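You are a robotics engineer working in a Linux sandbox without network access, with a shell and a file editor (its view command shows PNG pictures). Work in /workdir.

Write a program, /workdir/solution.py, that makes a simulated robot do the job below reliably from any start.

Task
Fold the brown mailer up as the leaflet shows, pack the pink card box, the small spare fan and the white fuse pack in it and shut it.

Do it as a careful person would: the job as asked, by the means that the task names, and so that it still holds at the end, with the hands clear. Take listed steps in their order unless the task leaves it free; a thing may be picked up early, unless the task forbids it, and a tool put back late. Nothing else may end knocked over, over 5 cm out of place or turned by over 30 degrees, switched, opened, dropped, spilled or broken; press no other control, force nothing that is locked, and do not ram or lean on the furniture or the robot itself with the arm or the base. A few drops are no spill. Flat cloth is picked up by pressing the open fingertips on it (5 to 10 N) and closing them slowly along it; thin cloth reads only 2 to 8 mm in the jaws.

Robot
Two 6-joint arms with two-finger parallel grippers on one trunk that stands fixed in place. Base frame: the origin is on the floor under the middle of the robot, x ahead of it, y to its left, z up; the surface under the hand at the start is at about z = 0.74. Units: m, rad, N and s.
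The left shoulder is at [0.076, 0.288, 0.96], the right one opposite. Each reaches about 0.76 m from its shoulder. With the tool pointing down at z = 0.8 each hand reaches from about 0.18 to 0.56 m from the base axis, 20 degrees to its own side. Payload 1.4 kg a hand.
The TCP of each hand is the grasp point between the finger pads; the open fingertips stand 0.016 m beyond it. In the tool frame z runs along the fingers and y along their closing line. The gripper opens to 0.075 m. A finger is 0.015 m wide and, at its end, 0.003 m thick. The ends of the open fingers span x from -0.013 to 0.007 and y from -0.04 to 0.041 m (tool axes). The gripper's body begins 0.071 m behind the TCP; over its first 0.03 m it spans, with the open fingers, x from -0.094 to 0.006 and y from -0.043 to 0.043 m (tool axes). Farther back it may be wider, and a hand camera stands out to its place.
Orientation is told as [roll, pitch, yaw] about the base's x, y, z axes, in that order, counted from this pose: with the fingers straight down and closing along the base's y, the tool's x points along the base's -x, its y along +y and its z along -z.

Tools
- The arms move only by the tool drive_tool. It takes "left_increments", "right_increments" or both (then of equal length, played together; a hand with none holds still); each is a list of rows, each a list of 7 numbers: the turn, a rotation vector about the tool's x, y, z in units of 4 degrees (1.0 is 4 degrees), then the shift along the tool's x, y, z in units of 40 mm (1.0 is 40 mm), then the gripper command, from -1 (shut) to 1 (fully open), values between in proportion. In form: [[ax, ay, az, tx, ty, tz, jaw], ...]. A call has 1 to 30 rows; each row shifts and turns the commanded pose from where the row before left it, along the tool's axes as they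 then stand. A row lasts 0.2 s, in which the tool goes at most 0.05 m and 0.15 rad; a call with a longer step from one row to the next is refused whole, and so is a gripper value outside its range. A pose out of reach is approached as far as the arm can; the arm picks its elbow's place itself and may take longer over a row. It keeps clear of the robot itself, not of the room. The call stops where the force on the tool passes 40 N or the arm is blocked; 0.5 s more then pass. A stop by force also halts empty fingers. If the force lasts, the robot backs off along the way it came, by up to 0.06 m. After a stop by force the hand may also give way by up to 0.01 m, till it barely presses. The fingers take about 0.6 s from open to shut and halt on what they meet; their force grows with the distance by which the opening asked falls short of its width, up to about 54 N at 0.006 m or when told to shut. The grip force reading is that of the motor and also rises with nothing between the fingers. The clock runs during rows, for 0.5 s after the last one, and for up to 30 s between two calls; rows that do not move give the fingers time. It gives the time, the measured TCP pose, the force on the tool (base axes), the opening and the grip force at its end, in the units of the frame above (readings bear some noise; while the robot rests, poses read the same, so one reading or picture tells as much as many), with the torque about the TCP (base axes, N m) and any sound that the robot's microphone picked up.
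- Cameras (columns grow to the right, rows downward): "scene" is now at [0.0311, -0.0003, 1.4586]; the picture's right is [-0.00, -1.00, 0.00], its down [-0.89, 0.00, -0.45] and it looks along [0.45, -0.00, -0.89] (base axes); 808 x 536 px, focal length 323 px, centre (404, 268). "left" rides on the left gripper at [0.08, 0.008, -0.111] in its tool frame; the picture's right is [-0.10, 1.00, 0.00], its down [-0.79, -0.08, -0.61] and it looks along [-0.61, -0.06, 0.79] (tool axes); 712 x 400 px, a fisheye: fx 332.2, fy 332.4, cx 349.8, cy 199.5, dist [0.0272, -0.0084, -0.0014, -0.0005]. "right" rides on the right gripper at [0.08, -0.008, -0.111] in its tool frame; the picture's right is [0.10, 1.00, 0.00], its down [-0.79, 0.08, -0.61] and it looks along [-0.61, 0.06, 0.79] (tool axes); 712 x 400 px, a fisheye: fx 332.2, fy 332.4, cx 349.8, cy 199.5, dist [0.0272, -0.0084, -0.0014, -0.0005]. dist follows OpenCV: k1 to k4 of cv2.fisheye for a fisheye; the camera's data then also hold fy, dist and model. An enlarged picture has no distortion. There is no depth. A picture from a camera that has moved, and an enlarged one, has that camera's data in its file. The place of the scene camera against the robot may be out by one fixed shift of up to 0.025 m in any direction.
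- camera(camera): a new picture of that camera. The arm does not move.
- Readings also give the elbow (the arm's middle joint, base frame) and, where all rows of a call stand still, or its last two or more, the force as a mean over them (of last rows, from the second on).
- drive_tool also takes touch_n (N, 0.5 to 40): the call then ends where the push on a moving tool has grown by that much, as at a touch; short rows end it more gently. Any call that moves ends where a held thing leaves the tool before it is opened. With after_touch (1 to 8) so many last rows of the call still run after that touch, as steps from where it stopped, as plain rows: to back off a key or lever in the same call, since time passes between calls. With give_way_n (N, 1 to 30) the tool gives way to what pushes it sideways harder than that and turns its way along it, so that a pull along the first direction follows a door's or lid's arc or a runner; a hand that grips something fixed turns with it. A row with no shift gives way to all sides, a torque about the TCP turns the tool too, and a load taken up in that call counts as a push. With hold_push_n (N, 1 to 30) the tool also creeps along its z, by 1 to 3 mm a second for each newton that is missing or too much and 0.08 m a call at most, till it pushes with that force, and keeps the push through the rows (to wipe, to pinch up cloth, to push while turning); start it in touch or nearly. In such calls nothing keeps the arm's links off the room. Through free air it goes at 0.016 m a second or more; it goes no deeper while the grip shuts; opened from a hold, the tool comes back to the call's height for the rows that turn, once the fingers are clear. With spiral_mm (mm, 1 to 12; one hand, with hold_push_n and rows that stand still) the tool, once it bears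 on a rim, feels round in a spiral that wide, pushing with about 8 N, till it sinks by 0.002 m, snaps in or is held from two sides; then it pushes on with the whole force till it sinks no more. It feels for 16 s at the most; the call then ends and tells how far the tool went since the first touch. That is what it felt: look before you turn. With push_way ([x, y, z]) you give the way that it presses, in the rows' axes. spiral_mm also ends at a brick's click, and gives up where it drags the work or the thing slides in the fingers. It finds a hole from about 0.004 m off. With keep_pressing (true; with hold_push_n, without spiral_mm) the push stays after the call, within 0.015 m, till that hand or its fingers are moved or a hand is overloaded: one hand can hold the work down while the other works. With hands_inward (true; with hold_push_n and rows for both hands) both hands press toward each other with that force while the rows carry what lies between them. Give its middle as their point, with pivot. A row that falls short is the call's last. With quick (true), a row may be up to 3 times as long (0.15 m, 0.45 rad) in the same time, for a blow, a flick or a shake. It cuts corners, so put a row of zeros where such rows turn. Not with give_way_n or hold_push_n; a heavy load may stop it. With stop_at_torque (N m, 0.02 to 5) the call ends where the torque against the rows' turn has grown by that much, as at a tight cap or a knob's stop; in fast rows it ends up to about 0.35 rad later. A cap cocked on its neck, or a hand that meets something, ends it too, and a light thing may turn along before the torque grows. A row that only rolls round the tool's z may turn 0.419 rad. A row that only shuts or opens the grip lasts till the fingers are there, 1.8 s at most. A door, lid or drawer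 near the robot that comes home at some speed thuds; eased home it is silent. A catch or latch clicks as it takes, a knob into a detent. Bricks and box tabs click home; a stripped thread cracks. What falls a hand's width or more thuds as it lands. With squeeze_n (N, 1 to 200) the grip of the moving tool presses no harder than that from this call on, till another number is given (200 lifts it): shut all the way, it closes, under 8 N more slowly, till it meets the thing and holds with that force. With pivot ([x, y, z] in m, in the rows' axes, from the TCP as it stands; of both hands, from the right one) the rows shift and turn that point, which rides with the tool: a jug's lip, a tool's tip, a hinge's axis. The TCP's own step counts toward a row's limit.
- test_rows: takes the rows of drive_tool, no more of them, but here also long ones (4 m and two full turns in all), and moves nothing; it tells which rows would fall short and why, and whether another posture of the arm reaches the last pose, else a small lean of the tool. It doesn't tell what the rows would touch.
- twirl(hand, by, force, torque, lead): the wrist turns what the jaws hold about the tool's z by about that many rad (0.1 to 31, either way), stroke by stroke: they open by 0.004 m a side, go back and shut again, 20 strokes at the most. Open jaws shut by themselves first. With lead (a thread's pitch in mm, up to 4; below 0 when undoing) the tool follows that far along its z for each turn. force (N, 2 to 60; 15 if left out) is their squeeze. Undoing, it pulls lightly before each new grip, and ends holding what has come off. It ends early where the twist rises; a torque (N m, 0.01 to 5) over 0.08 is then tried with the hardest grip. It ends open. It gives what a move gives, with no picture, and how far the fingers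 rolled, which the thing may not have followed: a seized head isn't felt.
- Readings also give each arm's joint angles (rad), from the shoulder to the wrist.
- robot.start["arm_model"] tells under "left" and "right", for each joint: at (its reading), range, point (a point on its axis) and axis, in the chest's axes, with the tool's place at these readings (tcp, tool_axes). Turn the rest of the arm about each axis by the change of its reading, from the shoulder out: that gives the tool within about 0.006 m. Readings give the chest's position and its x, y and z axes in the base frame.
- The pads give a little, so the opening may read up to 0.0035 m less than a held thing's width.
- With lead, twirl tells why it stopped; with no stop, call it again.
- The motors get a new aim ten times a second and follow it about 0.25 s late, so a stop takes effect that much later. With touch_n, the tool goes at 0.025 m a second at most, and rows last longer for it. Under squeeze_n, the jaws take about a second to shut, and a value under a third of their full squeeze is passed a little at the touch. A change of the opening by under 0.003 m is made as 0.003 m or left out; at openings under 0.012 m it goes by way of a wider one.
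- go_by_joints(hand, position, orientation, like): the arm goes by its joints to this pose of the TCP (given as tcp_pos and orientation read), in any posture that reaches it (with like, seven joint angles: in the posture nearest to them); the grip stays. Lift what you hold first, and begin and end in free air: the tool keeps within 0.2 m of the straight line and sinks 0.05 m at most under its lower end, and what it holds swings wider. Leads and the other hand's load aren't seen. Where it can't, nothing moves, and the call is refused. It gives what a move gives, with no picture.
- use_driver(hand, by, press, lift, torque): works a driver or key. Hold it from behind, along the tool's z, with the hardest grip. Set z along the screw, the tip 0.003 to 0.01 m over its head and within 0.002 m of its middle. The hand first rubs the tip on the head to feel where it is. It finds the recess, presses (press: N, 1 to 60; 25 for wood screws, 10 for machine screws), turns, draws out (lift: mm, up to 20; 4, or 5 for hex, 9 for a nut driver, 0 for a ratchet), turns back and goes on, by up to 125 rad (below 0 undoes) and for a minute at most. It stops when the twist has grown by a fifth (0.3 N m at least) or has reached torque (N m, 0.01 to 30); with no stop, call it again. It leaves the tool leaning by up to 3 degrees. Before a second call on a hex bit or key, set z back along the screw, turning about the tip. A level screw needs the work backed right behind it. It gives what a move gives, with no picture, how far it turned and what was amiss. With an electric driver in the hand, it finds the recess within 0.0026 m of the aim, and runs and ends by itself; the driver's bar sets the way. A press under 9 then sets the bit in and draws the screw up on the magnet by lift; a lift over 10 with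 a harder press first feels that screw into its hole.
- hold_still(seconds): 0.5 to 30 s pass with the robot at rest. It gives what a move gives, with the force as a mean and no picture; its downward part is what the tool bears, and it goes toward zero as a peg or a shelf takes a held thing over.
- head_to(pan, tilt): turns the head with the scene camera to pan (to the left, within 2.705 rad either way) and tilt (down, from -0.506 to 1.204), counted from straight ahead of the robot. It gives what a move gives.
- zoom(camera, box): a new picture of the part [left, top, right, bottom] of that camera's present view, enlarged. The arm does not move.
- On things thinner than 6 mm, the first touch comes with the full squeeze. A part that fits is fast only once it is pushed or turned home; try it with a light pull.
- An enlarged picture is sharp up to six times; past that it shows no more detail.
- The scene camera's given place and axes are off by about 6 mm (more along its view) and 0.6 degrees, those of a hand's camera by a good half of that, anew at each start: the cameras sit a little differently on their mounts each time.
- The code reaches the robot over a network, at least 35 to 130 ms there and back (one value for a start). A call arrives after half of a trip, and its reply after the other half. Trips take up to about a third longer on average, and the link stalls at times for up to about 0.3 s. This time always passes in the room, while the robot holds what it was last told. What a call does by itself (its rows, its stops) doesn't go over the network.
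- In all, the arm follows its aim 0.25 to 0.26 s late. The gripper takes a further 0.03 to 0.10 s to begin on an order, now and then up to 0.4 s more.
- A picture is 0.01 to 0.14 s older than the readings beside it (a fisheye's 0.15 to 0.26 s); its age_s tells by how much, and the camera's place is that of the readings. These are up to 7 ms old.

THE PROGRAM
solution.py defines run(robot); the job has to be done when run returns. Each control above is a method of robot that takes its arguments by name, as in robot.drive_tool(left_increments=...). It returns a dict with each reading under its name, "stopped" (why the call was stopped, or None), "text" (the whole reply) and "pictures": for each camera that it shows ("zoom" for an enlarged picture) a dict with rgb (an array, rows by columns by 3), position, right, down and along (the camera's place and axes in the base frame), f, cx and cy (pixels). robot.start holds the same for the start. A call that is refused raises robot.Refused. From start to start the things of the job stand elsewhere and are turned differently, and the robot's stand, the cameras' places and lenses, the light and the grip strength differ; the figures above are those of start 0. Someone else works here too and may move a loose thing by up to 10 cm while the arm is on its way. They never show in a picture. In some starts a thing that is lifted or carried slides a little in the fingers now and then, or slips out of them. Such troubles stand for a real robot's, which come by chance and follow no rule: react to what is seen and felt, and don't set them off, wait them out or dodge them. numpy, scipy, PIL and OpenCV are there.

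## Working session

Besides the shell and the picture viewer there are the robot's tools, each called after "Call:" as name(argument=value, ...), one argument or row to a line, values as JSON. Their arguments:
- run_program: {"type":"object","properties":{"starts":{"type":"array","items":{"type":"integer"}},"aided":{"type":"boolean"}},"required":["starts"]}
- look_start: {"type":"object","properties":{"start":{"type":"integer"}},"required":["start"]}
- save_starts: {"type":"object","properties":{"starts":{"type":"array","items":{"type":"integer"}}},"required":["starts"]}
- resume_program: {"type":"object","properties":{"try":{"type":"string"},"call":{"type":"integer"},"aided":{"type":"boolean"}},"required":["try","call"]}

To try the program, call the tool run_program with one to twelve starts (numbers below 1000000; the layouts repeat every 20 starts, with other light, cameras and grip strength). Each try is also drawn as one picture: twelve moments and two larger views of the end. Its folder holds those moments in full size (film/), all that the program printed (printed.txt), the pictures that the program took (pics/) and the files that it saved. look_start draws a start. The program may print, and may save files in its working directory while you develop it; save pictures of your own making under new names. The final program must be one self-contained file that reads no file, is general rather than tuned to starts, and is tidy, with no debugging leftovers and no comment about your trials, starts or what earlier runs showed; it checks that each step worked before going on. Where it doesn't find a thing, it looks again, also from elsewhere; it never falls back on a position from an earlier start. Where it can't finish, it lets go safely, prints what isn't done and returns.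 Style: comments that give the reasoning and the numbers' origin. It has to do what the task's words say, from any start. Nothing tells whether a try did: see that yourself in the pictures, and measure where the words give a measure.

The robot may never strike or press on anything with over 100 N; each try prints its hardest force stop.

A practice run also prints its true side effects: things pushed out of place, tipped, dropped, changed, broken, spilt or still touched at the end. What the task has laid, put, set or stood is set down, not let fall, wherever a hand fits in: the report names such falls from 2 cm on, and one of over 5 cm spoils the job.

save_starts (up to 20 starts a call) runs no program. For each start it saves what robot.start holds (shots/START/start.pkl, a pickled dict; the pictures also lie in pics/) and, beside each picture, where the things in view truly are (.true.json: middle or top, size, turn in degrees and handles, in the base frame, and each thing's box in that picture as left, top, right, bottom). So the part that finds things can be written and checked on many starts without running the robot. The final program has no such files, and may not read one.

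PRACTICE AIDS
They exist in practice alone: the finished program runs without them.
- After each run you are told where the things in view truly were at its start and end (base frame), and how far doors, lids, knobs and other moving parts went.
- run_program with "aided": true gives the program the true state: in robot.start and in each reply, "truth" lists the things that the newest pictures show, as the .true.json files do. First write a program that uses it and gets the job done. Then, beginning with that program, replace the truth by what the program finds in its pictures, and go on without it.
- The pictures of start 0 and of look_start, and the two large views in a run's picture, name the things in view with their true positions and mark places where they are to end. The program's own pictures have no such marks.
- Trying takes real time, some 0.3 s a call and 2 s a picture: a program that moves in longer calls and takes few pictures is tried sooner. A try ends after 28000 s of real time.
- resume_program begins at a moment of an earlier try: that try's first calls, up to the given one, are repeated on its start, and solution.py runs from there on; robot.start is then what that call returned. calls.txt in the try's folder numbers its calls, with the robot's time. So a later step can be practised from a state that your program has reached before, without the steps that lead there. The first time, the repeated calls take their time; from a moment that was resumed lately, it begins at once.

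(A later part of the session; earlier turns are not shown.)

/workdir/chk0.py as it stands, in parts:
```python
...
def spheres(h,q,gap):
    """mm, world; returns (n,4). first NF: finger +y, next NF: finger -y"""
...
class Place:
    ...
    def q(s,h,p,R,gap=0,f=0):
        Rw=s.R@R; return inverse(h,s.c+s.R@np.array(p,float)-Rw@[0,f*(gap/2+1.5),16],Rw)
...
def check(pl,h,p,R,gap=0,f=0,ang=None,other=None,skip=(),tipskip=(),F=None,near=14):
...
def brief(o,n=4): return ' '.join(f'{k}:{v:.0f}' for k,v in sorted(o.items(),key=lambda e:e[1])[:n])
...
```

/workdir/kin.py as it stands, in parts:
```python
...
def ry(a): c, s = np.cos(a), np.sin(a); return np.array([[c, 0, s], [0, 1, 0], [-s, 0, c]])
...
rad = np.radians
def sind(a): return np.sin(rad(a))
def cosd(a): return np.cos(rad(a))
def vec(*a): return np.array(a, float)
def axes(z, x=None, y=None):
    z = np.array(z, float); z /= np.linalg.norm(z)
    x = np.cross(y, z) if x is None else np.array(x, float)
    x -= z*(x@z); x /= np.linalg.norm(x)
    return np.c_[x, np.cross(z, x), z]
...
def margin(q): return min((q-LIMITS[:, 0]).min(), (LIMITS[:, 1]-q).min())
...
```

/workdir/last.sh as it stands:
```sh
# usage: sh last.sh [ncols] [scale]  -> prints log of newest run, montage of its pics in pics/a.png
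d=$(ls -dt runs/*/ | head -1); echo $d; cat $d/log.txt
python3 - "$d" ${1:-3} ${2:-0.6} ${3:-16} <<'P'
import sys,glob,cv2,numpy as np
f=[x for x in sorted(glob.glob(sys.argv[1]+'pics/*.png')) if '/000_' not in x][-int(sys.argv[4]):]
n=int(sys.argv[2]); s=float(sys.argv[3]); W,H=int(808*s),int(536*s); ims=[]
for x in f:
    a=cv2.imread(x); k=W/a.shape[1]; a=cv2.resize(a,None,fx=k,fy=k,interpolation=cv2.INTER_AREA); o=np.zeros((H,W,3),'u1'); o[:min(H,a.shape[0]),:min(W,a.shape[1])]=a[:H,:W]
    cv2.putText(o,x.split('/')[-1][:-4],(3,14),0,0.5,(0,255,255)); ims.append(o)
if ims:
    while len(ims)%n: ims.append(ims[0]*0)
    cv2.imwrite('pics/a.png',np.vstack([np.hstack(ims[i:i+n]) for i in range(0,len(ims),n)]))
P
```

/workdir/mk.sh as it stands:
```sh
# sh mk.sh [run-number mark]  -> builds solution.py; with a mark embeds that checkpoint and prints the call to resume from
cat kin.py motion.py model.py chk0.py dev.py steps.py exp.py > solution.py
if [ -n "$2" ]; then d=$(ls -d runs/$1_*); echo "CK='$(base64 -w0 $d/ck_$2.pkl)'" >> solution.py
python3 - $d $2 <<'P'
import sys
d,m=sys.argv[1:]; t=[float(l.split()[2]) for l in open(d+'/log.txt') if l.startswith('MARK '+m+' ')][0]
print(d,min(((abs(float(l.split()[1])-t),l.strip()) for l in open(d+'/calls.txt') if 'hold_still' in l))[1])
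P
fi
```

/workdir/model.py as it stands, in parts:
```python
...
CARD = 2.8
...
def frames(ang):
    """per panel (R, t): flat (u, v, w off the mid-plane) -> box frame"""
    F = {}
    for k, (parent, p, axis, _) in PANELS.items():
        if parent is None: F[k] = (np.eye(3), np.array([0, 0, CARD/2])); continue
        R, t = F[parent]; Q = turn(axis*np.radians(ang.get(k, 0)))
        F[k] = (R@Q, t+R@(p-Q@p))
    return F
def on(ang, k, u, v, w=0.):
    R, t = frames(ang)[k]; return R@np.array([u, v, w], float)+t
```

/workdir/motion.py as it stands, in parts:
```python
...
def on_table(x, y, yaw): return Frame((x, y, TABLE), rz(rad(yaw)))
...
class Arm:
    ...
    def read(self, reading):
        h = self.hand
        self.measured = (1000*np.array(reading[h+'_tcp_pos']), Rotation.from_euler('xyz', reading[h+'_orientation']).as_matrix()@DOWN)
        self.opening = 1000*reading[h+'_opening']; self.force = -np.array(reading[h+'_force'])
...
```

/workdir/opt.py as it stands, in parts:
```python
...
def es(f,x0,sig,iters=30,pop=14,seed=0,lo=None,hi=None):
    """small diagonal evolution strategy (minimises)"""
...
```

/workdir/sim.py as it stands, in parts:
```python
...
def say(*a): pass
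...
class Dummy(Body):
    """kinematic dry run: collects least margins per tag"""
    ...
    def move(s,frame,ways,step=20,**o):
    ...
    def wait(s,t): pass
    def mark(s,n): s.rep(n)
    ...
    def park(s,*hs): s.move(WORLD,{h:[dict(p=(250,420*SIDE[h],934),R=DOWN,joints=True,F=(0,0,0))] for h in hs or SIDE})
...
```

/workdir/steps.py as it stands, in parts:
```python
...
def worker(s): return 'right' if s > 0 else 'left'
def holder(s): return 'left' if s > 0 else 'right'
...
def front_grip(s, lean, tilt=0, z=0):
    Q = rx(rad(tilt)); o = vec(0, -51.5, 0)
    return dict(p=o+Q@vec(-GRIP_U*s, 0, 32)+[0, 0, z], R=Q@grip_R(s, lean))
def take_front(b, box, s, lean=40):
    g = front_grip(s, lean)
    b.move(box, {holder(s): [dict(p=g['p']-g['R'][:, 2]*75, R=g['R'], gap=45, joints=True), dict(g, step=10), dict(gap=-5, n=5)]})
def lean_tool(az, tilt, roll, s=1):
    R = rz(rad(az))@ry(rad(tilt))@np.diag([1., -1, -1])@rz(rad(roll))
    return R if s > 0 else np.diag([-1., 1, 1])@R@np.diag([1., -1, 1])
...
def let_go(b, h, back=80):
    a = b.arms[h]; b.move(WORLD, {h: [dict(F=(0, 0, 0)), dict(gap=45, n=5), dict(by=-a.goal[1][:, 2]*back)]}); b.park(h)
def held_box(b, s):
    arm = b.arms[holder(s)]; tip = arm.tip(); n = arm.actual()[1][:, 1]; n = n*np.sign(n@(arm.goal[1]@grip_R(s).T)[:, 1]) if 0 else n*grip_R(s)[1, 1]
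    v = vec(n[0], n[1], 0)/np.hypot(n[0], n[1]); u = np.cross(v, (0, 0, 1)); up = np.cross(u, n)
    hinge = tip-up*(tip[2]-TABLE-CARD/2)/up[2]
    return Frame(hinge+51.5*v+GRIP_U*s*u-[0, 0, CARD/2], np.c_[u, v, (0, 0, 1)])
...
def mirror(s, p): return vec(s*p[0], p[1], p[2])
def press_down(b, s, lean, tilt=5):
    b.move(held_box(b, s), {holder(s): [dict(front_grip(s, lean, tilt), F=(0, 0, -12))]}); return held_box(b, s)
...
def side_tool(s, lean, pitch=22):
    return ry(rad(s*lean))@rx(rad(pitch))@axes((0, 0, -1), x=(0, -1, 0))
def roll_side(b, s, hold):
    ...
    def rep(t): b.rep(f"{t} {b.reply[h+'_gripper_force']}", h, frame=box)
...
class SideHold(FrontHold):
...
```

View /workdir/runs/003_start16/pics/001_zoom.png

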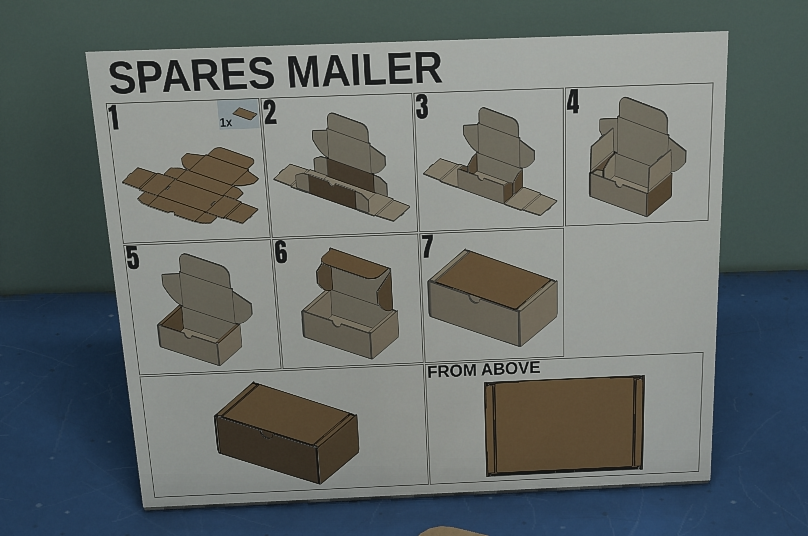

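```bash
cd /workdir && cat opt.py chk.py && cat >> steps.py <<'E'
def flip(s, R): return R if s > 0 else np.diag([-1., 1, 1])@R@np.diag([1., -1, 1])
def tuck_grip(s, lid, tuck, slant=30, side=1):
    R, t = frames(dict(back=89, lid=lid, tuck=tuck))['tuck']
    return dict(p=mirror(s, R@[48, 214.1+20, 0]+t), R=flip(s, R@axes((-cosd(slant), -sind(slant), 0), x=side*vec(sind(slant), -cosd(slant), 0))))
def ridge_grip(s, lid, tuck, slant=45, side=1, u=20, r=(33, 33), twist=0):
    ang = dict(back=89, lid=lid, tuck=tuck)
    A, B = on(ang, 'lid', u, 214.1-r[0], -CARD/2), on(ang, 'tuck', u, 214.1+r[1], -CARD/2); gap = np.linalg.norm(B-A)
    y = (B-A)/gap; inward = np.cross((1, 0, 0), y); z = cosd(slant)*inward-[sind(slant), 0, 0]
    return dict(p=mirror(s, (A+B)/2-6.3*sind(slant)*inward), R=flip(s, axes(z, y=side*y)), gap=gap)
E
cat > s1.py <<'E'
from sim import *
import itertools
for name in ('tuck','ridge'):
  res=[]
  for x,y,yaw in [(450,30,-100),(450,0,-110),(440,0,-120),(440,-40,-120),(440,-40,-135),(440,-80,-135),(440,-80,-110),(440,-120,-110),(440,-120,-135)]:
    pl=Place(x,y,yaw); best=[]
    for slant in (0,15,30,45,60):
      for side in (1,-1):
        w={}
        if name=='tuck': L=[(tuck_grip(1,l,t,slant,side),dict(lid=l,tuck=t)) for l,t in ((-20,0),(-15,45),(-10,95))]
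        else: L=[(ridge_grip(1,l,t,slant,side),dict(lid=l,tuck=t,wingR=90,wingL=90)) for l,t in ((-10,70),(0,113),(30,113),(64,113))]
        for g,a in L:
            o,S=check(pl,'right',g['p'],g['R'],g.get('gap',3),0,dict(back=89,front=89,outerR=90,topR=90,innerR=90,outerL=90,topL=90,innerL=90,fearR=90,bearR=90,fearL=90,bearL=90,**a),skip=('tuck','lid'))
            for k,v in o.items(): w[k]=min(w.get(k,1e9),v)
        best.append((min(w.values()),slant,side,brief(w,3)))
    best.sort(reverse=True); print(name,(x,y,yaw),[b[1:] for b in best[:2]])
E
python3 s1.py
```

```text
import numpy as np
def es(f,x0,sig,iters=30,pop=14,seed=0,lo=None,hi=None):
    """small diagonal evolution strategy (minimises)"""
    g=np.random.default_rng(seed); x=np.array(x0,float); s=np.array(sig,float); best=(f(x),x.copy())
    for it in range(iters):
        X=x+s*g.standard_normal((pop,len(x)))
        if lo is not None: X=np.clip(X,lo,hi)
        y=np.array([f(a) for a in X]); k=np.argsort(y)[:pop//4+1]; w=np.log(len(k)+.5)-np.log(np.arange(1,len(k)+1)); w/=w.sum()
        if y[k[0]]<best[0]: best=(y[k[0]],X[k[0]].copy())
        s=0.8*s+0.2*np.sqrt(w@(X[k]-x)**2); x=w@X[k]
    y=f(x)
    return (x,y) if y<best[0]+0.5 else (best[1],best[0])
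for _f in ('kin','motion','model','chk0'): exec(open(f'/workdir/{_f}.py').read())
np.set_printoptions(precision=2,suppress=True,linewidth=200)
tuck (450, 30, -100) [(0, 1, 'joint:5 wingR:10 lid:52'), (15, 1, 'joint:3 wingR:18 tuck:44')]
tuck (450, 0, -110) [(45, 1, 'joint:2 wingR:26 tuck:34'), (30, 1, 'joint:-3 wingR:23 tuck:38')]
tuck (440, 0, -120) [(60, 1, 'joint:15 wingR:27 tuck:35'), (45, 1, 'joint:3 wingR:26 stand:27')]
tuck (440, -40, -120) [(60, 1, 'joint:9 wingR:27 stand:35'), (45, 1, 'joint:-2 stand:23 wingR:26')]
tuck (440, -40, -135) [(60, 1, 'joint:21 wingR:27 tuck:35'), (45, 1, 'joint:4 stand:19 wingR:26')]
tuck (440, -80, -135) [(60, 1, 'joint:14 wingR:27 tuck:35'), (45, 1, 'joint:-2 stand:15 wingR:26')]
tuck (440, -80, -110) [(30, -1, 'joint:-4 wingR:-0 tuck:44'), (0, 1, 'joint:-7 wingR:10 lid:52')]
tuck (440, -120, -110) [(30, -1, 'joint:-2 wingR:-0 tuck:44'), (0, 1, 'joint:-6 wingR:10 lid:52')]
tuck (440, -120, -135) [(60, 1, 'joint:7 wingR:27 stand:32'), (45, 1, 'joint:-8 stand:10 wingR:26')]
ridge (450, 30, -100) [(60, -1, 'joint:-29 fearR:-1 outerR:0'), (60, 1, 'joint:-105 front:13 wingR:16')]
ridge (450, 0, -110) [(60, 1, 'joint:10 front:13 wingR:16'), (45, -1, 'joint:-24 wingR:2 topR:4')]
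ridge (440, 0, -120) [(60, 1, 'front:13 joint:14 wingR:16'), (45, 1, 'joint:12 front:13 wingR:26')]
ridge (440, -40, -120) [(60, 1, 'joint:11 front:13 wingR:16'), (45, 1, 'joint:-8 front:13 wingR:26')]
ridge (440, -40, -135) [(45, 1, 'front:13 joint:16 wingR:26'), (60, 1, 'front:13 wingR:16 joint:22')]
ridge (440, -80, -135) [(45, 1, 'front:13 joint:15 wingR:26'), (60, 1, 'front:13 wingR:16 joint:17')]
ridge (440, -80, -110) [(60, 1, 'joint:-15 front:13 wingR:16'), (60, -1, 'joint:-18 fearR:-1 outerR:0')]
ridge (440, -120, -110) [(60, -1, 'joint:-9 fearR:-1 outerR:0'), (45, -1, 'joint:-33 wingR:2 topR:4')]
ridge (440, -120, -135) [(45, 1, 'front:13 joint:15 wingR:26'), (60, 1, 'joint:13 front:13 wingR:16')]
```

```bash
cd /workdir && cat > s2.py <<'E'
from sim import *
from opt import es
TRAY=dict(back=89,front=89,outerR=90,topR=90,innerR=90,outerL=90,topL=90,innerL=90,fearR=90,bearR=90,fearL=90,bearL=90)
def wing_at(k,a,lid=-15):
    R=lean_tool(*[np.interp(a,(0,160),e) for e in zip(k[:3],k[3:6])]); ang=dict(TRAY,lid=lid,wingR=a,tuck=50)
    Q,t=frames(ang)['wingR']; n=-Q[:,2]
    return Q@[77+38,114.4+58,0]+t+n*(6.3*abs(n@R[:,0])+3*abs(n@R[:,1])+CARD/2),R,ang,n
def ev(k,pl,H):
    w={}
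    for a in (-25,0,40,80,120,158):
        p,R,ang,n=wing_at(k,a); ang['wingR']=max(a,0)
        o,S=check(pl,'right',p,R,0,0,ang,other=H,tipskip=('wingR',),near=20)
        if 'wingR' in o: o['wingR']=o['wingR']*3+6
        o['joint']*=1.5
        for kk,v in o.items(): w[kk]=min(w.get(kk,1e9),v)
    return w
for P in [(450,0,-90),(450,20,-105),(445,-10,-125)]:
    pl=Place(*P); g=front_grip(1,20); q=pl.q('left',g['p'],g['R']); H=spheres('left',q,3)
    k,y=es(lambda k:-min(min(ev(k,pl,H).values()),30),[6,65,60,-36,65,88],[15,10,20,15,10,20],iters=14,pop=12)
    print(P,'holder',round(np.degrees(margin(q))),np.round(k),brief(ev(k,pl,H),5))
    w={}
    for l,t in ((-20,0),(-15,45),(-10,95)):
        g=tuck_grip(1,l,t,60); o,S=check(pl,'right',g['p'],g['R'],3,0,dict(TRAY,lid=l,tuck=t),other=H,skip=('tuck',))
        for kk,v in o.items(): w[kk]=min(w.get(kk,1e9),v)
    print('   tuck',brief(w))
E
time python3 s2.py
```

```text
(450, 0, -90) holder 56 [-10.  76.  83. -62.  54.  66.] lid:13 tuck:15 wingR:15 joint:24 hands:28
   tuck joint:-131 hands:6 lid:15 wingR:27
(450, 20, -105) holder 42 [  0.  78.  69. -61.  54.  68.] lid:13 wingR:16 tuck:16 joint:27 hands:28
   tuck joint:-108 hands:6 lid:15 wingR:27
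(445, -10, -125) holder 22 [ 18.  75.  88. -64.  54.  66.] lid:13 tuck:15 wingR:19 hands:24 joint:26
   tuck hands:6 lid:15 joint:17 wingR:27
real	0m11.285s
user	0m10.255s
sys	0m1.219s
```

```bash
cd /workdir && cat >> steps.py <<'E'
def fold_wing(b, s, box, top=158, lid=-15):
    h = worker(s)
    def at(a, F=0):
        R = lean_tool(*[np.interp(a, (0, 160), k) for k in ((8, -62), (76, 54), (78, 66))])
        Q, t = frames(dict(back=89, lid=lid, wingR=a))['wingR']; n = -Q[:, 2]
        p = Q@[77+38, 114.4+58, 0]+t+n*(6.3*abs(n@R[:, 0])+3*abs(n@R[:, 1])+CARD/2)
        return dict(p=mirror(s, p), R=flip(s, R), F=mirror(s, -F*n), step=6)
    g = at(-35)
    b.move(box, {h: [dict(p=g['p']-60*g['R'][:, 2], R=g['R'], gap=0, joints=True), g]})
    for a0, a1 in ((-20, 40), (50, 100), (110, top)):
        b.move(box, {h: [at(a, 1) for a in np.linspace(a0, a1, 7)]}); b.rep(f'wing {a1}', h, frame=box)
    b.wait(5); b.rep('held'); g = at(60)
    b.move(box, {h: [at(a) for a in np.linspace(top-10, 60, 8)]+[dict(by=-70*g['R'][:, 2]+[0, 0, 20])]}); b.rep('wing')
def crease_tuck(b, s, box, lid, top=95):
    h = worker(s); g = tuck_grip(s, lid, 0, 60)
    b.move(box, {h: [dict(p=g['p']-55*g['R'][:, 2], R=g['R'], gap=60, joints=True), dict(g, step=10), dict(gap=-5, n=5)]}); b.rep('tuck pinched', h, frame=box)
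    for a0, a1 in ((0, 30), (40, top)):
        b.move(box, {h: [dict(tuck_grip(s, -12, a, 60), F=(0, 0, -2.5), step=8) for a in np.linspace(a0, a1, 5)]}); b.rep(f'tuck {a1}', h, frame=box)
    b.wait(3); g = tuck_grip(s, -14, 55, 60)
    b.move(box, {h: [dict(tuck_grip(s, -12, 75, 60), F=(0, 0, 0)), g, dict(gap=40, n=4), dict(by=-55*g['R'][:, 2])]}); b.rep('tuck')
def shut_lid(b, s, box, lid, tuck, bent=116):
    h = worker(s)
    def at(l, t): return dict(ridge_grip(s, l, t, 52), step=6)
    g = at(lid, tuck); away = mirror(s, on(dict(back=89, lid=lid), 'lid', 0, 214.1)-on(dict(back=89, lid=lid), 'lid', 0, 214.1-40))
    b.move(box, {h: [dict(p=g['p']+away+[s*20, 0, 0], R=g['R'], gap=75, joints=True), dict(g, gap=75)]}); b.rep('astride', h, frame=box)
    for L in ([(lid+2, tuck+15), (lid+5, tuck+30), (-5, 100), (0, bent)], [(10, bent), (20, bent), (30, bent)], [(40, bent), (50, bent)], [(58, bent), (65, bent)]):
        b.move(box, {h: [at(*e) for e in L]}); b.rep(f'lid {L[-1]}', h, frame=box)
    b.look(); b.mark('tucked')
    f = 1 if b.arms[h].goal[1][:, 1]@box.R[:, 1] > 0 else -1
    R = flip(s, axes((-sind(45), 0, -cosd(45)), y=(0, f*s, 0)))
    def press(l, F): return dict(p=mirror(s, on(dict(back=89, lid=l), 'lid', 20, 214.1-33, -CARD/2-4.5)), R=R, f=f, gap=75, F=(0, 0, -F), step=5)
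    b.move(box, {h: [press(67, 1)]}); b.rep('tuck free', h, frame=box, f=f)
    b.move(box, {h: [press(l, 2) for l in (72, 78, 84, 90)]}); b.rep('down', h, frame=box, f=f)
    b.move(box, {h: [press(93, 8)]}); b.rep('pressed', h, frame=box, f=f); b.wait(8)
    b.move(box, {h: [dict(F=(0, 0, 0)), dict(by=(s*20, 0, 70), step=10)]}); b.rep('shut')
E
python3 - <<'P'
s=open('exp.py').read()
s=s[:s.index('def run')]+'''def wings(b):
    for s,P in ((-1,on_table(445,0,-70)),(1,on_table(445,-15,-128))):
        b.look(); box=b.box; take_front(b,box,s,20)
        b.move(box,{holder(s):[dict(front_grip(s,20,0,6),step=6),dict(front_grip(s,20,0,6),frame=P,step=10),dict(front_grip(s,20),frame=P)]})
        box=press_down(b,s,20,0); b.look(); b.rep('held'); say(box.origin)
        fold_wing(b,s,box); b.park(worker(s)); let_go(b,holder(s)); b.look(); b.rep('wing done')
    b.mark('wings')
def close(b):
    b.look(); crease_tuck(b,1,b.box,b.ang['lid']); b.look(); b.rep('creased'); b.mark('creased')
    shut_lid(b,1,b.box,b.ang['lid'],b.ang.get('tuck',55)); b.park(); b.wait(5); b.look(); b.rep('end')
def run(robot):
    b=resumed(robot,7); wings(b); close(b)
'''
open('exp.py','w').write(s)
P
cat > d1.py <<'E'
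from sim import *
exec(open('exp.py').read())
def resumed(r,s):
    global b
    b=Dummy(3); b.box=P=on_table(449,-31,-80); b.ang=dict(back=89,lid=-20,outerR=90,tuck=55); return b
def look(s,*a):
    if s.res: s.box=on_table(445,0,-70) if sum(t=='wing done' for t,c in s.res)<1 or not any(t=='wing' for t,c in s.res[7:]) else on_table(445,-15,-128)
Dummy.look=look
run(None); print([(t,k,round(v)) for t,c in b.res for k,v in c.items() if v<15])
E
python3 d1.py; sh mk.sh 047 tray
```

```text
[('wing 40', 'jl', 13), ('wing', 'jr', 8), ('wing done', 'jr', 10), ('tuck pinched', 'jr', 14), ('astride', 'jr', 2), ('lid (0, 116)', 'jr', 7)]
runs/047_start7 127 387.3 s hold_still
```

```bash
cd /workdir && for P in "445,-15,-135" "440,-25,-138" "445,-40,-142" "440,0,-135"; do sed "s/445,-15,-128/$P/" exp.py > /tmp/e.py; sed "s/445,-15,-128/$P/; s#exp.py#/tmp/e.py#" d1.py > /tmp/d.py; echo $P; PYTHONPATH=. python3 /tmp/d.py; done
```

```text
445,-15,-135
440,-25,-138
445,-40,-142
440,0,-135Traceback (most recent call last):
  File "/tmp/d.py", line 1, in <module>
    from sim import *
  File "/workdir/sim.py", line 1, in <module>
    from chk import *
  File "/workdir/chk.py", line 1, in <module>
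    for _f in ('kin','motion','model','chk0'): exec(open(f'/workdir/{_f}.py').read())
                                               ~~~~^^^^^^^^^^^^^^^^^^^^^^^^^^^^^^^^^^
  File "<string>", line 3, in <module>
ModuleNotFoundError: No module named 'cv2'
Traceback (most recent call last):
  File "/tmp/d.py", line 1, in <module>
    from sim import *
  File "/workdir/sim.py", line 1, in <module>
    from chk import *
  File "/workdir/chk.py", line 1, in <module>
    for _f in ('kin','motion','model','chk0'): exec(open(f'/workdir/{_f}.py').read())
                                               ~~~~^^^^^^^^^^^^^^^^^^^^^^^^^^^^^^^^^^
  File "<string>", line 3, in <module>
ModuleNotFoundError: No module named 'cv2'
Traceback (most recent call last):
  File "/tmp/d.py", line 1, in <module>
    from sim import *
  File "/workdir/sim.py", line 1, in <module>
    from chk import *
  File "/workdir/chk.py", line 1, in <module>
    for _f in ('kin','motion','model','chk0'): exec(open(f'/workdir/{_f}.py').read())
                                               ~~~~^^^^^^^^^^^^^^^^^^^^^^^^^^^^^^^^^^
  File "<string>", line 3, in <module>
ModuleNotFoundError: No module named 'cv2'
Traceback (most recent call last):
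  File "/tmp/d.py", line 1, in <module>
    from sim import *
  File "/workdir/sim.py", line 1, in <module>
    from chk import *
  File "/workdir/chk.py", line 1, in <module>
    for _f in ('kin','motion','model','chk0'): exec(open(f'/workdir/{_f}.py').read())
                                               ~~~~^^^^^^^^^^^^^^^^^^^^^^^^^^^^^^^^^^
  File "<string>", line 3, in <module>
ModuleNotFoundError: No module named 'cv2'
```

```bash
cd /workdir && for P in "445,-15,-135" "440,-25,-138" "445,-40,-142" "440,0,-135"; do sed "s/445,-15,-128/$P/" exp.py > e_.py; sed "s/445,-15,-128/$P/; s#exp.py#e_.py#" d1.py > d_.py; echo $P; python3 d_.py; done
```

```text
445,-15,-135
[('wing 40', 'jl', 13), ('held', 'jl', 11), ('wing 40', 'jl', 11), ('wing 40', 'jr', 14), ('wing 100', 'jl', 11), ('wing 100', 'jr', 13), ('wing 158', 'jl', 11), ('wing 158', 'jr', 9), ('wing', 'jl', 11), ('wing', 'jr', 3), ('wing done', 'jl', 8), ('wing done', 'jr', 5), ('astride', 'jr', 7), ('lid (0, 116)', 'jr', 12)]
440,-25,-138
[('wing 40', 'jl', 13), ('held', 'jl', 9), ('wing 40', 'jl', 9), ('wing 40', 'jr', 10), ('wing 100', 'jl', 9), ('wing 100', 'jr', 9), ('wing 158', 'jl', 9), ('wing 158', 'jr', 5), ('wing', 'jl', 9), ('wing', 'jr', 0), ('wing done', 'jl', 6), ('wing done', 'jr', 3), ('astride', 'jr', 9), ('lid (0, 116)', 'jr', 13)]
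445,-40,-142
[('wing 40', 'jl', 13), ('held', 'jl', 6), ('wing 40', 'jl', 6), ('wing 40', 'jr', 7), ('wing 100', 'jl', 6), ('wing 100', 'jr', 6), ('wing 158', 'jl', 6), ('wing 158', 'jr', 1), ('wing', 'jl', 6), ('wing', 'jr', -1), ('wing done', 'jl', -2), ('wing done', 'jr', 2), ('astride', 'jr', 10), ('lid (0, 116)', 'jr', 14)]
440,0,-135
[('wing 40', 'jl', 13), ('held', 'jl', 10), ('wing 40', 'jl', 10), ('wing 40', 'jr', 13), ('wing 100', 'jl', 10), ('wing 100', 'jr', 13), ('wing 158', 'jl', 10), ('wing 158', 'jr', 7), ('wing', 'jl', 10), ('wing', 'jr', 3), ('wing done', 'jl', 6), ('wing done', 'jr', 5), ('astride', 'jr', 9), ('lid (0, 116)', 'jr', 13)]
```

```bash
cd /workdir && python3 - <<'P'
s=open('exp.py').read()
s=s[:s.index('def wings')]+'''def drag(b,s,box,P):
    b.move(box,{holder(s):[dict(front_grip(s,20,0,6),F=(0,0,0),step=6),dict(front_grip(s,20,0,6),frame=P,step=10),dict(front_grip(s,20),frame=P)]})
def wings(b):
    for s,P in ((-1,on_table(450,-10,-72)),(1,on_table(450,10,-108))):
        b.look(); box=b.box; take_front(b,box,s,20); drag(b,s,box,P)
        box=press_down(b,s,20,0); b.look(); b.rep('held'); say(box.origin)
        fold_wing(b,s,box); b.park(worker(s))
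        if s>0: drag(b,s,held_box(b,s),on_table(440,-15,-136))
        let_go(b,holder(s)); b.box=P; b.rep('wing done')
    b.mark('wings')
'''+s[s.index('def close'):]
open('exp.py','w').write(s)
P
cat > d1.py <<'E'
from sim import *
exec(open('exp.py').read())
def resumed(r,s):
    global b
    b=Dummy(3); b.box=P=on_table(449,-31,-80); b.ang=dict(back=89,lid=-20,outerR=90,tuck=55); return b
def mark(s,n): s.box=on_table(440,-15,-136); s.rep(n)
Dummy.mark=mark
run(None); print([(t,k,round(v)) for t,c in b.res for k,v in c.items() if v<15])
E
python3 d1.py; sh mk.sh 047 tray
```

```text
[('wing 40', 'jl', 13), ('wing 40', 'jr', 13), ('wing done', 'jl', 7), ('astride', 'jr', 8), ('lid (0, 116)', 'jr', 12)]
runs/047_start7 127 387.3 s hold_still
```

Call:
resume_program(
  try="047_start7",
  call=127,
  aided=true,
)

```text
start 7: the program ran to its end; ended at 557 s after 56 calls; force stops 0; side effects: none; picture: runs/048_start7/film.png
truly, at the start (base frame, m): brown mailer middle [0.471, -0.017, 0.741], turned -84.0 degrees; pink card box middle [0.396, -0.326, 0.748], turned 34.0 degrees; brown mailer inside top [0.475, -0.017, 0.743], turned -84.0 degrees; small spare fan middle [0.555, 0.193, 0.748], turned 56.0 degrees; white fuse pack middle [0.508, -0.331, 0.748], turned 91.0 degrees; brown mailer right front ear middle [0.401, -0.132, 0.741], turned to -0.0 degrees (shut 90.0, open 0.0); brown mailer right inner wall middle [0.49, -0.205, 0.741], turned to -0.0 degrees (shut 90.0, open 0.0); brown mailer right wall top middle [0.487, -0.171, 0.741], turned to -0.0 degrees (shut 90.0, open 0.0); brown mailer right outer wall middle [0.483, -0.136, 0.741], turned to -0.0 degrees (shut 90.0, open 0.0); brown mailer front wall middle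 [0.389, -0.026, 0.741], turned to 0.0 degrees (shut 90.0, open 0.0); brown mailer right back ear middle [0.563, -0.116, 0.741], turned to 0.0 degrees (shut 90.0, open 0.0); brown mailer left inner wall middle [0.451, 0.171, 0.741], turned to -0.0 degrees (shut 90.0, open 0.0); brown mailer left front ear middle [0.379, 0.082, 0.741], turned to -0.0 degrees (shut 90.0, open 0.0); brown mailer back wall middle [0.554, -0.008, 0.741], turned to -0.0 degrees (shut 90.0, open 0.0); brown mailer left wall top middle [0.455, 0.137, 0.741], turned to -0.0 degrees (shut 90.0, open 0.0); brown mailer right lid wing middle [0.645, -0.1, 0.741], turned to 0.0 degrees (shut 90.0, open 0.0)
truly, at the end (base frame, m): brown mailer middle [0.36, 0.041, 0.814], turned -131.0 degrees; pink card box middle [0.396, -0.326, 0.748], turned 34.0 degrees; brown mailer inside top [0.36, 0.041, 0.81], turned -131.0 degrees; small spare fan middle [0.601, 0.183, 0.748], turned 56.0 degrees; white fuse pack middle [0.508, -0.331, 0.748], turned 91.0 degrees; brown mailer left outer wall middle [0.44, 0.088, 0.802], turned to 89.6 degrees (shut 90.0, open 0.0); brown mailer left back ear middle [0.428, 0.094, 0.776], turned to 89.4 degrees (shut 90.0, open 0.0); brown mailer left front ear middle [0.445, 0.079, 0.829], turned to 89.5 degrees (shut 90.0, open 0.0); brown mailer left inner wall middle [0.436, 0.083, 0.802], turned to 86.7 degrees (shut 90.0, open 0.0); brown mailer right front ear middle [0.333, -0.048, 0.829], turned to 89.5 degrees (shut 90.0, open 0.0); brown mailer right lid wing middle [0.359, -0.091, 0.742], turned to 0.1 degrees (shut 90.0, open 0.0); brown mailer right outer wall middle [0.323, -0.045, 0.802], turned to 89.6 degrees (shut 90.0, open 0.0); brown mailer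 right inner wall middle [0.328, -0.039, 0.802], turned to 84.5 degrees (shut 90.0, open 0.0); brown mailer left wall top middle [0.46, 0.067, 0.789], turned to 92.7 degrees (shut 90.0, open 0.0); brown mailer back wall middle [0.366, 0.036, 0.754], turned to 89.6 degrees (shut 90.0, open 0.0); brown mailer front wall middle [0.397, 0.009, 0.849], turned to 90.5 degrees (shut 90.0, open 0.0)
truly, parts that move: brown mailer right front ear turns from 90 (shut) to 0 (open) degrees: -0 at the start, -0 to 91.3 on the way, 89.5 at the end; brown mailer right inner wall turns from 90 (shut) to 0 (open) degrees: -0 at the start, -0 to 111.4 on the way, 84.5 at the end; brown mailer right wall top turns from 90 (shut) to 0 (open) degrees: -0 at the start, -0 to 94.9 on the way, 94.8 at the end; brown mailer right outer wall turns from 90 (shut) to 0 (open) degrees: -0 at the start, -0 to 90.3 on the way, 89.6 at the end; brown mailer front wall turns from 90 (shut) to 0 (open) degrees: 0 at the start, 0 to 91.2 on the way, 90.5 at the end; brown mailer right back ear turns from 90 (shut) to 0 (open) degrees: 0 at the start, 0 to 89.8 on the way, 89.4 at the end; brown mailer left inner wall turns from 90 (shut) to 0 (open) degrees: -0 at the start, -0 to 109.8 on the way, 86.7 at the end; brown mailer left front ear turns from 90 (shut) to 0 (open) degrees: -0 at the start, -1.1 to 153.8 on the way, 89.5 at the end
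```

```bash
cd /workdir && sh last.sh 3 0.7 9 | tail -52
```

```text
runs/048_start7/
held M=(444,-36,0,-82.0,0) fearR=90 innerR=99 topR=81 outerR=90 front=91 bearR=90 innerL=100 fearL=90 back=89 topL=79 outerL=90 bearL=89 wingL=-1 lid=-22
[368.05 -47.29 740.  ]
wing 40 l[-111,41,121] g0 F[-1,-2,3] bearL=90
wing 100 l[-73,28,128] g0 F[1,-1,3] 
wing 158 l[-44,50,117] g0 F[3,0,-1] 
held 
wing 
wing done lid=-20
held M=(438,9,2,-109.0,1) innerL=99 topL=80
[436.95  13.43 740.  ]
wing 40 r[131,19,86] g0 F[0,-4,4] M=(438,9,1,-109.0,0) bearR=89
wing 100 r[96,4,89] g0 F[0,0,3] front=90
wing 158 r[65,27,76] g0 F[-3,2,0] 
held 
wing 
wing done M=(431,-14,0,-137.0,0) front=91
MARK wings 490.1
tuck pinched r[72,83,131] g2 F[-2,1,-1] M=(431,-10,6,-140.0,5) wingR=1
tuck 30 r[70,49,137] g2 F[6,-1,-2] M=(434,-18,1,-132.0,0) bearR=90 back=90 lid=10
   NOTE heard: click
tuck 95 r[67,36,119] g2 F[0,1,-3] M=(476,-49,19,-124.0,16) fearR=89 innerR=87 topR=93 bearR=89 topL=91 wingR=-3 lid=59
tuck M=(462,-46,0,-130.0,0) fearR=90 wingR=-1 lid=32
creased 
MARK creased 511.6
astride r[44,-6,113] g75 F[-1,3,-2] M=(386,2,36,-130.0,45) topR=92 bearR=90 back=91 lid=24 tuck=-8
lid (0, 116) r[48,26,96] g37 F[2,-4,1] M=(387,13,47,-140.0,66) lid=25
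lid (30, 116) r[47,-8,91] g37 F[4,-4,-1] M=(371,38,43,-138.0,58) back=90 lid=31 tuck=-5
lid (50, 116) r[39,-22,84] g37 F[0,-3,-6] M=(373,35,48,-134.0,70) topL=92 lid=57 tuck=9
lid (65, 116) r[32,-35,86] g37 F[-4,-1,-14] M=(365,43,45,-133.0,63) topR=93 bearR=89 back=86 topL=93 wingR=-2 lid=60 tuck=27
MARK tucked 530.0
tuck free r[57,-24,56] g75 F[-5,2,-1] M=(349,67,44,-132.0,58) fearR=89 front=90 back=89 wingR=-1 lid=30 tuck=11
down r[45,-21,46] g74 F[1,-3,-8] M=(346,68,44,-130.0,60) fearR=90 innerR=86 bearR=90 back=90 lid=29
pressed r[52,-25,39] g74 F[2,-5,-13] M=(342,69,46,-130.0,56) innerR=84 topR=95 bearR=89 lid=23 tuck=10
shut M=(318,72,43,-127.0,58) lid=25
end M=(360,41,73,-131.0,114) innerL=87 wingR=0 bearL=89
```

```bash
cd /workdir && cp exp.py exp_close.py && python3 - <<'P'
s=open('exp.py').read()
s=s[:s.index('def run')]+'''def run(robot):
    b=resumed(robot,7); hold=SideHold.__new__(SideHold); hold.b,hold.s,hold.hand=b,1,'right'; R=side_tool(1,0); p=vec(85,0,30)
    hold.down=dict(p=p,R=R); hold.tipped=dict(p=p+[0,0,12],R=ry(rad(13))@R); hold.v=-5
    old=b.note
    def note(r):
        old(r); say('      ',r['time'],*[f"{h[0]} F{np.round(a.force).astype(int).tolist()} d{np.round(a.sent[0]-a.measured[0]).astype(int).tolist()}" for h,a in b.arms.items()])
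        if r['stopped']: b.wait(1)
        b.reply=r
    b.note=note
    roll_side(b,-1,hold); b.park('left'); let_go(b,'right'); b.look(); b.rep('end'); b.mark('tray')
'''
open('exp.py','w').write(s)
P
sh mk.sh 047 earsL
```

```text
runs/047_start7 103 332.3 s hold_still
```

Call:
resume_program(
  try="047_start7",
  call=103,
  aided=true,
)

```text
start 7: the program ran to its end; ended at 389 s after 25 calls; force stops 0; side effects: none; picture: runs/049_start7/film.png
truly, at the start (base frame, m): brown mailer middle [0.471, -0.017, 0.741], turned -84.0 degrees; pink card box middle [0.396, -0.326, 0.748], turned 34.0 degrees; brown mailer inside top [0.475, -0.017, 0.743], turned -84.0 degrees; small spare fan middle [0.555, 0.193, 0.748], turned 56.0 degrees; white fuse pack middle [0.508, -0.331, 0.748], turned 91.0 degrees; brown mailer right front ear middle [0.401, -0.132, 0.741], turned to -0.0 degrees (shut 90.0, open 0.0); brown mailer right inner wall middle [0.49, -0.205, 0.741], turned to -0.0 degrees (shut 90.0, open 0.0); brown mailer right wall top middle [0.487, -0.171, 0.741], turned to -0.0 degrees (shut 90.0, open 0.0); brown mailer right outer wall middle [0.483, -0.136, 0.741], turned to -0.0 degrees (shut 90.0, open 0.0); brown mailer front wall middle [0.389, -0.026, 0.741], turned to 0.0 degrees (shut 90.0, open 0.0); brown mailer right back ear middle [0.563, -0.116, 0.741], turned to 0.0 degrees (shut 90.0, open 0.0); brown mailer left inner wall middle [0.451, 0.171, 0.741], turned to -0.0 degrees (shut 90.0, open 0.0); brown mailer left front ear middle [0.379, 0.082, 0.741], turned to -0.0 degrees (shut 90.0, open 0.0); brown mailer back wall middle [0.554, -0.008, 0.741], turned to -0.0 degrees (shut 90.0, open 0.0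); brown mailer left wall top middle [0.455, 0.137, 0.741], turned to -0.0 degrees (shut 90.0, open 0.0); brown mailer right lid wing middle [0.645, -0.1, 0.741], turned to 0.0 degrees (shut 90.0, open 0.0)
truly, at the end (base frame, m): brown mailer middle [0.45, -0.031, 0.741], turned -80.0 degrees; pink card box middle [0.396, -0.326, 0.748], turned 34.0 degrees; brown mailer inside top [0.454, -0.03, 0.743], turned -80.0 degrees; small spare fan middle [0.601, 0.183, 0.748], turned 56.0 degrees; white fuse pack middle [0.508, -0.331, 0.748], turned 91.0 degrees; brown mailer right wall top middle [0.465, -0.115, 0.805], turned to 81.0 degrees (shut 90.0, open 0.0); brown mailer right outer wall middle [0.465, -0.118, 0.773], turned to 89.6 degrees (shut 90.0, open 0.0); brown mailer right inner wall middle [0.464, -0.111, 0.775], turned to 98.2 degrees (shut 90.0, open 0.0); brown mailer left lid wing middle [0.504, 0.08, 0.85], turned to -1.2 degrees (shut 90.0, open 0.0); brown mailer left wall top middle [0.435, 0.053, 0.805], turned to 80.1 degrees (shut 90.0, open 0.0); brown mailer right lid wing middle [0.538, -0.117, 0.851], turned to 0.4 degrees (shut 90.0, open 0.0); brown mailer right back ear middle [0.494, -0.109, 0.772], turned to 89.4 degrees (shut 90.0, open 0.0); brown mailer left front ear middle [0.406, 0.048, 0.772], turned to 89.5 degrees (shut 90.0, open 0.0); brown mailer left outer wall middle [0.435, 0.057, 0.773], turned to 89.6 degrees (shut 90.0, open 0.0); brown mailer left inner wall middle [0.436, 0.05, 0.775], turned to 99.1 degrees (shut 90.0, open 0.0); brown mailer front wall middle [0.399, -0.04, 0.773], turned to 89.0 degrees (shut 90.0, open 0.0)
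truly, parts that move: brown mailer right front ear turns from 90 (shut) to 0 (open) degrees: -0 at the start, -0 to 91.3 on the way, 89.4 at the end; brown mailer right inner wall turns from 90 (shut) to 0 (open) degrees: -0 at the start, -0 to 111.4 on the way, 98.2 at the end; brown mailer right wall top turns from 90 (shut) to 0 (open) degrees: -0 at the start, -0 to 89.6 on the way, 81 at the end; brown mailer right outer wall turns from 90 (shut) to 0 (open) degrees: -0 at the start, -0 to 90.3 on the way, 89.6 at the end; brown mailer front wall turns from 90 (shut) to 0 (open) degrees: 0 at the start, 0 to 89 on the way, 89 at the end; brown mailer right back ear turns from 90 (shut) to 0 (open) degrees: 0 at the start, 0 to 89.8 on the way, 89.4 at the end; brown mailer left inner wall turns from 90 (shut) to 0 (open) degrees: -0 at the start, -0 to 109.9 on the way, 99.1 at the end; brown mailer left front ear turns from 90 (shut) to 0 (open) degrees: -0 at the start, -1.1 to 150.4 on the way, 89.5 at the end
```

```bash
cd /workdir && sh last.sh 3 0.7 1 | tail -42
```

```text
       337.8 l F[-1, -2, -2] d[-1, 0, -6] r F[-1, -1, 3] d[8, 3, 14]
       340.0 l F[-2, -1, -1] d[-2, -1, -6] r F[-2, 1, -13] d[-46, -20, -37]
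on finger l[-188,-4,34] g0 F[1,-2,-1] M=(450,-30,2,-80.0,1) fearR=90 topR=82 bearR=90 innerL=8 topL=8 outerL=16
       346.2 l F[0, -2, 0] d[4, -3, -1] r F[0, 0, -13] d[-45, -19, -37]
up innerL=5 fearL=89 topL=6 outerL=85 wingL=-1
       348.8 l F[2, -4, -3] d[2, -6, -2] r F[-1, 2, -13] d[-45, -19, -37]
roll 50 l[-61,-3,88] g70 F[4,1,-3] M=(450,-31,1,-80.0,1) innerL=12 fearL=90 topL=39 outerL=90
       351.0 l F[2, -2, 1] d[0, -1, 0] r F[-1, 0, -13] d[-45, -19, -37]
roll 90 l[-44,-2,71] g58 F[2,1,1] M=(450,-31,0,-80.0,0) fearR=89 bearR=89 innerL=10 topL=77
       353.1 l F[4, -3, -3] d[-4, 2, -14] r F[-1, 1, -13] d[-45, -19, -37]
roll 130 l[-44,-2,45] g45 F[4,3,-3] fearR=90 bearR=90 innerL=22 topL=100
       354.9 l F[2, -2, -4] d[-5, 0, -12] r F[-1, 0, -14] d[-46, -19, -37]
roll 160 l[-58,1,20] g27 F[2,2,-4] front=89 innerL=59 topL=99 bearL=90
       356.4 l F[3, -3, -2] d[-3, 3, -8] r F[0, 1, -14] d[-45, -19, -37]
ready 7.0 l[-73,1,18] g26 F[3,3,-2] innerL=61
       359.1 l F[-1, 1, 0] d[-2, 7, 1] r F[0, 0, -13] d[-45, -19, -37]
pinched 10.0 l[-78,3,19] g22 F[-1,-1,0] M=(450,-31,1,-80.0,0) innerL=78 fearL=89 topL=87 outerL=89 bearL=89
       361.3 l F[-1, 1, -1] d[-1, 7, 0] r F[0, 1, -14] d[-45, -19, -37]
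pinched 16.0 l[-79,3,20] g19 F[-1,-1,-1] innerL=86 topL=81
       363.5 l F[-3, 2, 0] d[-1, 2, 0] r F[0, 1, -13] d[-45, -19, -37]
pinched 26.3 l[-84,3,20] g9 F[-2,-2,0] M=(450,-31,0,-80.0,0) innerL=110 fearL=90 topL=70 outerL=90 bearL=90
       365.3 l F[0, 1, -18] d[-48, 32, -55] r F[-1, 0, -13] d[-46, -19, -37]
press 14 25.7 l[-84,0,16] g9 F[-1,0,-18] 
       366.5 l F[-1, 1, -22] d[-58, 38, -62] r F[-1, 1, -12] d[-46, -19, -37]
press 18 26.0 l[-86,-3,14] g9 F[-1,-1,-22] topL=71
       367.7 l F[0, 1, -24] d[-69, 45, -70] r F[-2, 0, -13] d[-46, -19, -37]
press 22 25.7 l[-86,-4,13] g9 F[-1,0,-24] innerL=109
       368.9 l F[0, 0, -27] d[-80, 51, -73] r F[-1, 0, -13] d[-46, -19, -37]
press 26 26.3 l[-88,-6,8] g9 F[0,1,-27] innerL=107 topL=73
       370.1 l F[0, 1, -30] d[-92, 59, -79] r F[0, 0, -12] d[-46, -19, -36]
press 30 26.7 l[-88,-6,6] g9 F[-1,1,-30] innerL=101 topL=79
   NOTE heard: click
       374.1 l F[1, -1, 0] d[5, -1, 1] r F[1, 1, -14] d[-45, -19, -37]
opened 0.0 l[-83,4,19] g26 F[1,1,0] M=(450,-31,1,-80.0,0) innerL=99 fearL=89 topL=80 bearL=89
       375.6 l F[0, -1, 2] d[3, -2, 9] r F[1, 1, -14] d[-45, -19, -37]
side 
       380.3 l F[-2, 1, 0] d[-4, -2, -1] r F[1, 1, -13] d[-45, -19, -37]
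       383.9 l F[-1, 1, 0] d[-4, -2, -1] r F[-3, -1, 1] d[-5, -1, 5]
       387.5 l F[-2, 0, 0] d[-4, -2, -1] r F[-2, 0, -1] d[-4, 1, 3]
end M=(450,-31,0,-80.0,0) fearR=89 innerR=98 topR=81 bearR=89 fearL=90 back=89
       388.6 l F[-1, 0, 0] d[-4, -2, -1] r F[-3, 0, 1] d[-4, 1, 3]
MARK tray 388.6
```

```bash
cd /workdir && sed -n '112,120p' runs/047_start7/calls.txt | cut -c1-150; cat > solution.py <<'E'
def run(robot):
    def show(t,r): print(t,r['time'],r['stopped'],r['right_force'],r['right_tcp_pos'],r['left_force'])
    show('start',robot.start); show('still',robot.hold_still(seconds=1))
    show('zero',robot.drive_tool(right_increments=[[0,0,0,0,0,0,-1]]*3))
E
```

```text
112 355.4 s drive_tool
113 357.4 s drive_tool
114 359.4 s drive_tool
115 360.2 s drive_tool
116 363.0 s drive_tool
117 365.2 s drive_tool
118 367.0 s drive_tool
119 368.1 s drive_tool
120 369.3 s drive_tool
```

Call:
resume_program(
  try="047_start7",
  call=115,
  aided=true,
)

```text
start 7: the program ran to its end; ended at 363 s after 2 calls; force stops 0; side effects: spares box right side is still touched; spares box right inner is still touched; spares box left side is still touched; spares box left inner is still touched; picture: runs/050_start7/film.png
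truly, at the start (base frame, m): brown mailer middle [0.471, -0.017, 0.741], turned -84.0 degrees; pink card box middle [0.396, -0.326, 0.748], turned 34.0 degrees; brown mailer inside top [0.475, -0.017, 0.743], turned -84.0 degrees; small spare fan middle [0.555, 0.193, 0.748], turned 56.0 degrees; white fuse pack middle [0.508, -0.331, 0.748], turned 91.0 degrees; brown mailer right front ear middle [0.401, -0.132, 0.741], turned to -0.0 degrees (shut 90.0, open 0.0); brown mailer right inner wall middle [0.49, -0.205, 0.741], turned to -0.0 degrees (shut 90.0, open 0.0); brown mailer right wall top middle [0.487, -0.171, 0.741], turned to -0.0 degrees (shut 90.0, open 0.0); brown mailer right outer wall middle [0.483, -0.136, 0.741], turned to -0.0 degrees (shut 90.0, open 0.0); brown mailer front wall middle [0.389, -0.026, 0.741], turned to 0.0 degrees (shut 90.0, open 0.0); brown mailer right back ear middle [0.563, -0.116, 0.741], turned to 0.0 degrees (shut 90.0, open 0.0); brown mailer left inner wall middle [0.451, 0.171, 0.741], turned to -0.0 degrees (shut 90.0, open 0.0); brown mailer left front ear middle [0.379, 0.082, 0.741], turned to -0.0 degrees (shut 90.0, open 0.0); brown mailer back wall middle [0.554, -0.008, 0.741], turned to -0.0 degrees (shut 90.0, open 0.0); brown mailer left wall top middle [0.455, 0.137, 0.741], turned to -0.0 degrees (shut 90.0, open 0.0); brown mailer right lid wing middle [0.645, -0.1, 0.741], turned to 0.0 degrees (shut 90.0, open 0.0)
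truly, at the end (base frame, m): brown mailer middle [0.449, -0.031, 0.742], turned -80.0 degrees; pink card box middle [0.396, -0.326, 0.748], turned 34.0 degrees; brown mailer inside top [0.453, -0.03, 0.743], turned -80.0 degrees; small spare fan middle [0.601, 0.183, 0.748], turned 56.0 degrees; white fuse pack middle [0.508, -0.331, 0.748], turned 91.0 degrees; brown mailer left inner wall middle [0.436, 0.041, 0.776], turned to 73.5 degrees (shut 90.0, open 0.0); brown mailer right inner wall middle [0.463, -0.111, 0.775], turned to 99.0 degrees (shut 90.0, open 0.0); brown mailer right outer wall middle [0.464, -0.118, 0.773], turned to 90.0 degrees (shut 90.0, open 0.0); brown mailer left outer wall middle [0.433, 0.057, 0.773], turned to 88.9 degrees (shut 90.0, open 0.0); brown mailer right front ear middle [0.435, -0.12, 0.772], turned to 89.5 degrees (shut 90.0, open 0.0); brown mailer right wall top middle [0.464, -0.114, 0.805], turned to 81.4 degrees (shut 90.0, open 0.0); brown mailer left front ear middle [0.405, 0.048, 0.772], turned to 89.4 degrees (shut 90.0, open 0.0); brown mailer left back ear middle [0.463, 0.058, 0.772], turned to 89.4 degrees (shut 90.0, open 0.0); brown mailer left wall top middle [0.434, 0.054, 0.805], turned to 89.5 degrees (shut 90.0, open 0.0); brown mailer right back ear middle [0.493, -0.109, 0.772], turned to 89.5 degrees (shut 90.0, open 0.0); brown mailer front wall middle [0.397, -0.04, 0.773], turned to 88.6 degrees (shut 90.0, open 0.0)
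truly, parts that move: brown mailer right front ear turns from 90 (shut) to 0 (open) degrees: -0 at the start, -0 to 89.8 on the way, 89.5 at the end; brown mailer right inner wall turns from 90 (shut) to 0 (open) degrees: -0 at the start, -0 to 99.1 on the way, 99 at the end; brown mailer right wall top turns from 90 (shut) to 0 (open) degrees: -0 at the start, -0 to 81.7 on the way, 81.4 at the end; brown mailer right outer wall turns from 90 (shut) to 0 (open) degrees: -0 at the start, -0 to 90.3 on the way, 90 at the end; brown mailer front wall turns from 90 (shut) to 0 (open) degrees: 0 at the start, 0 to 88.6 on the way, 88.6 at the end; brown mailer right back ear turns from 90 (shut) to 0 (open) degrees: 0 at the start, 0 to 89.8 on the way, 89.5 at the end; brown mailer left inner wall turns from 90 (shut) to 0 (open) degrees: -0 at the start, -0 to 77.2 on the way, 73.5 at the end; brown mailer left front ear turns from 90 (shut) to 0 (open) degrees: -0 at the start, -0 to 90.1 on the way, 89.4 at the end
start 360.2 None [1.9, 0.5, 11.4] [0.4543, -0.1146, 0.7784] [-3.9, 4.1, 1.3]
still 361.7 None [1.8, 0.8, 12.0] [0.4543, -0.1146, 0.7784] [-2.5, 2.2, 1.4]
zero 362.9 None [2.1, 0.0, 12.7] [0.4542, -0.1146, 0.7784] [-1.9, 3.2, 0.2]
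```

```bash
cd /workdir && cat $(ls -dt runs/*/ | head -1)/printed.txt
```

```text
start 360.2 None [1.9, 0.5, 11.4] [0.4543, -0.1146, 0.7784] [-3.9, 4.1, 1.3]
still 361.7 None [1.8, 0.8, 12.0] [0.4543, -0.1146, 0.7784] [-2.5, 2.2, 1.4]
zero 362.9 None [2.1, 0.0, 12.7] [0.4542, -0.1146, 0.7784] [-1.9, 3.2, 0.2]
```

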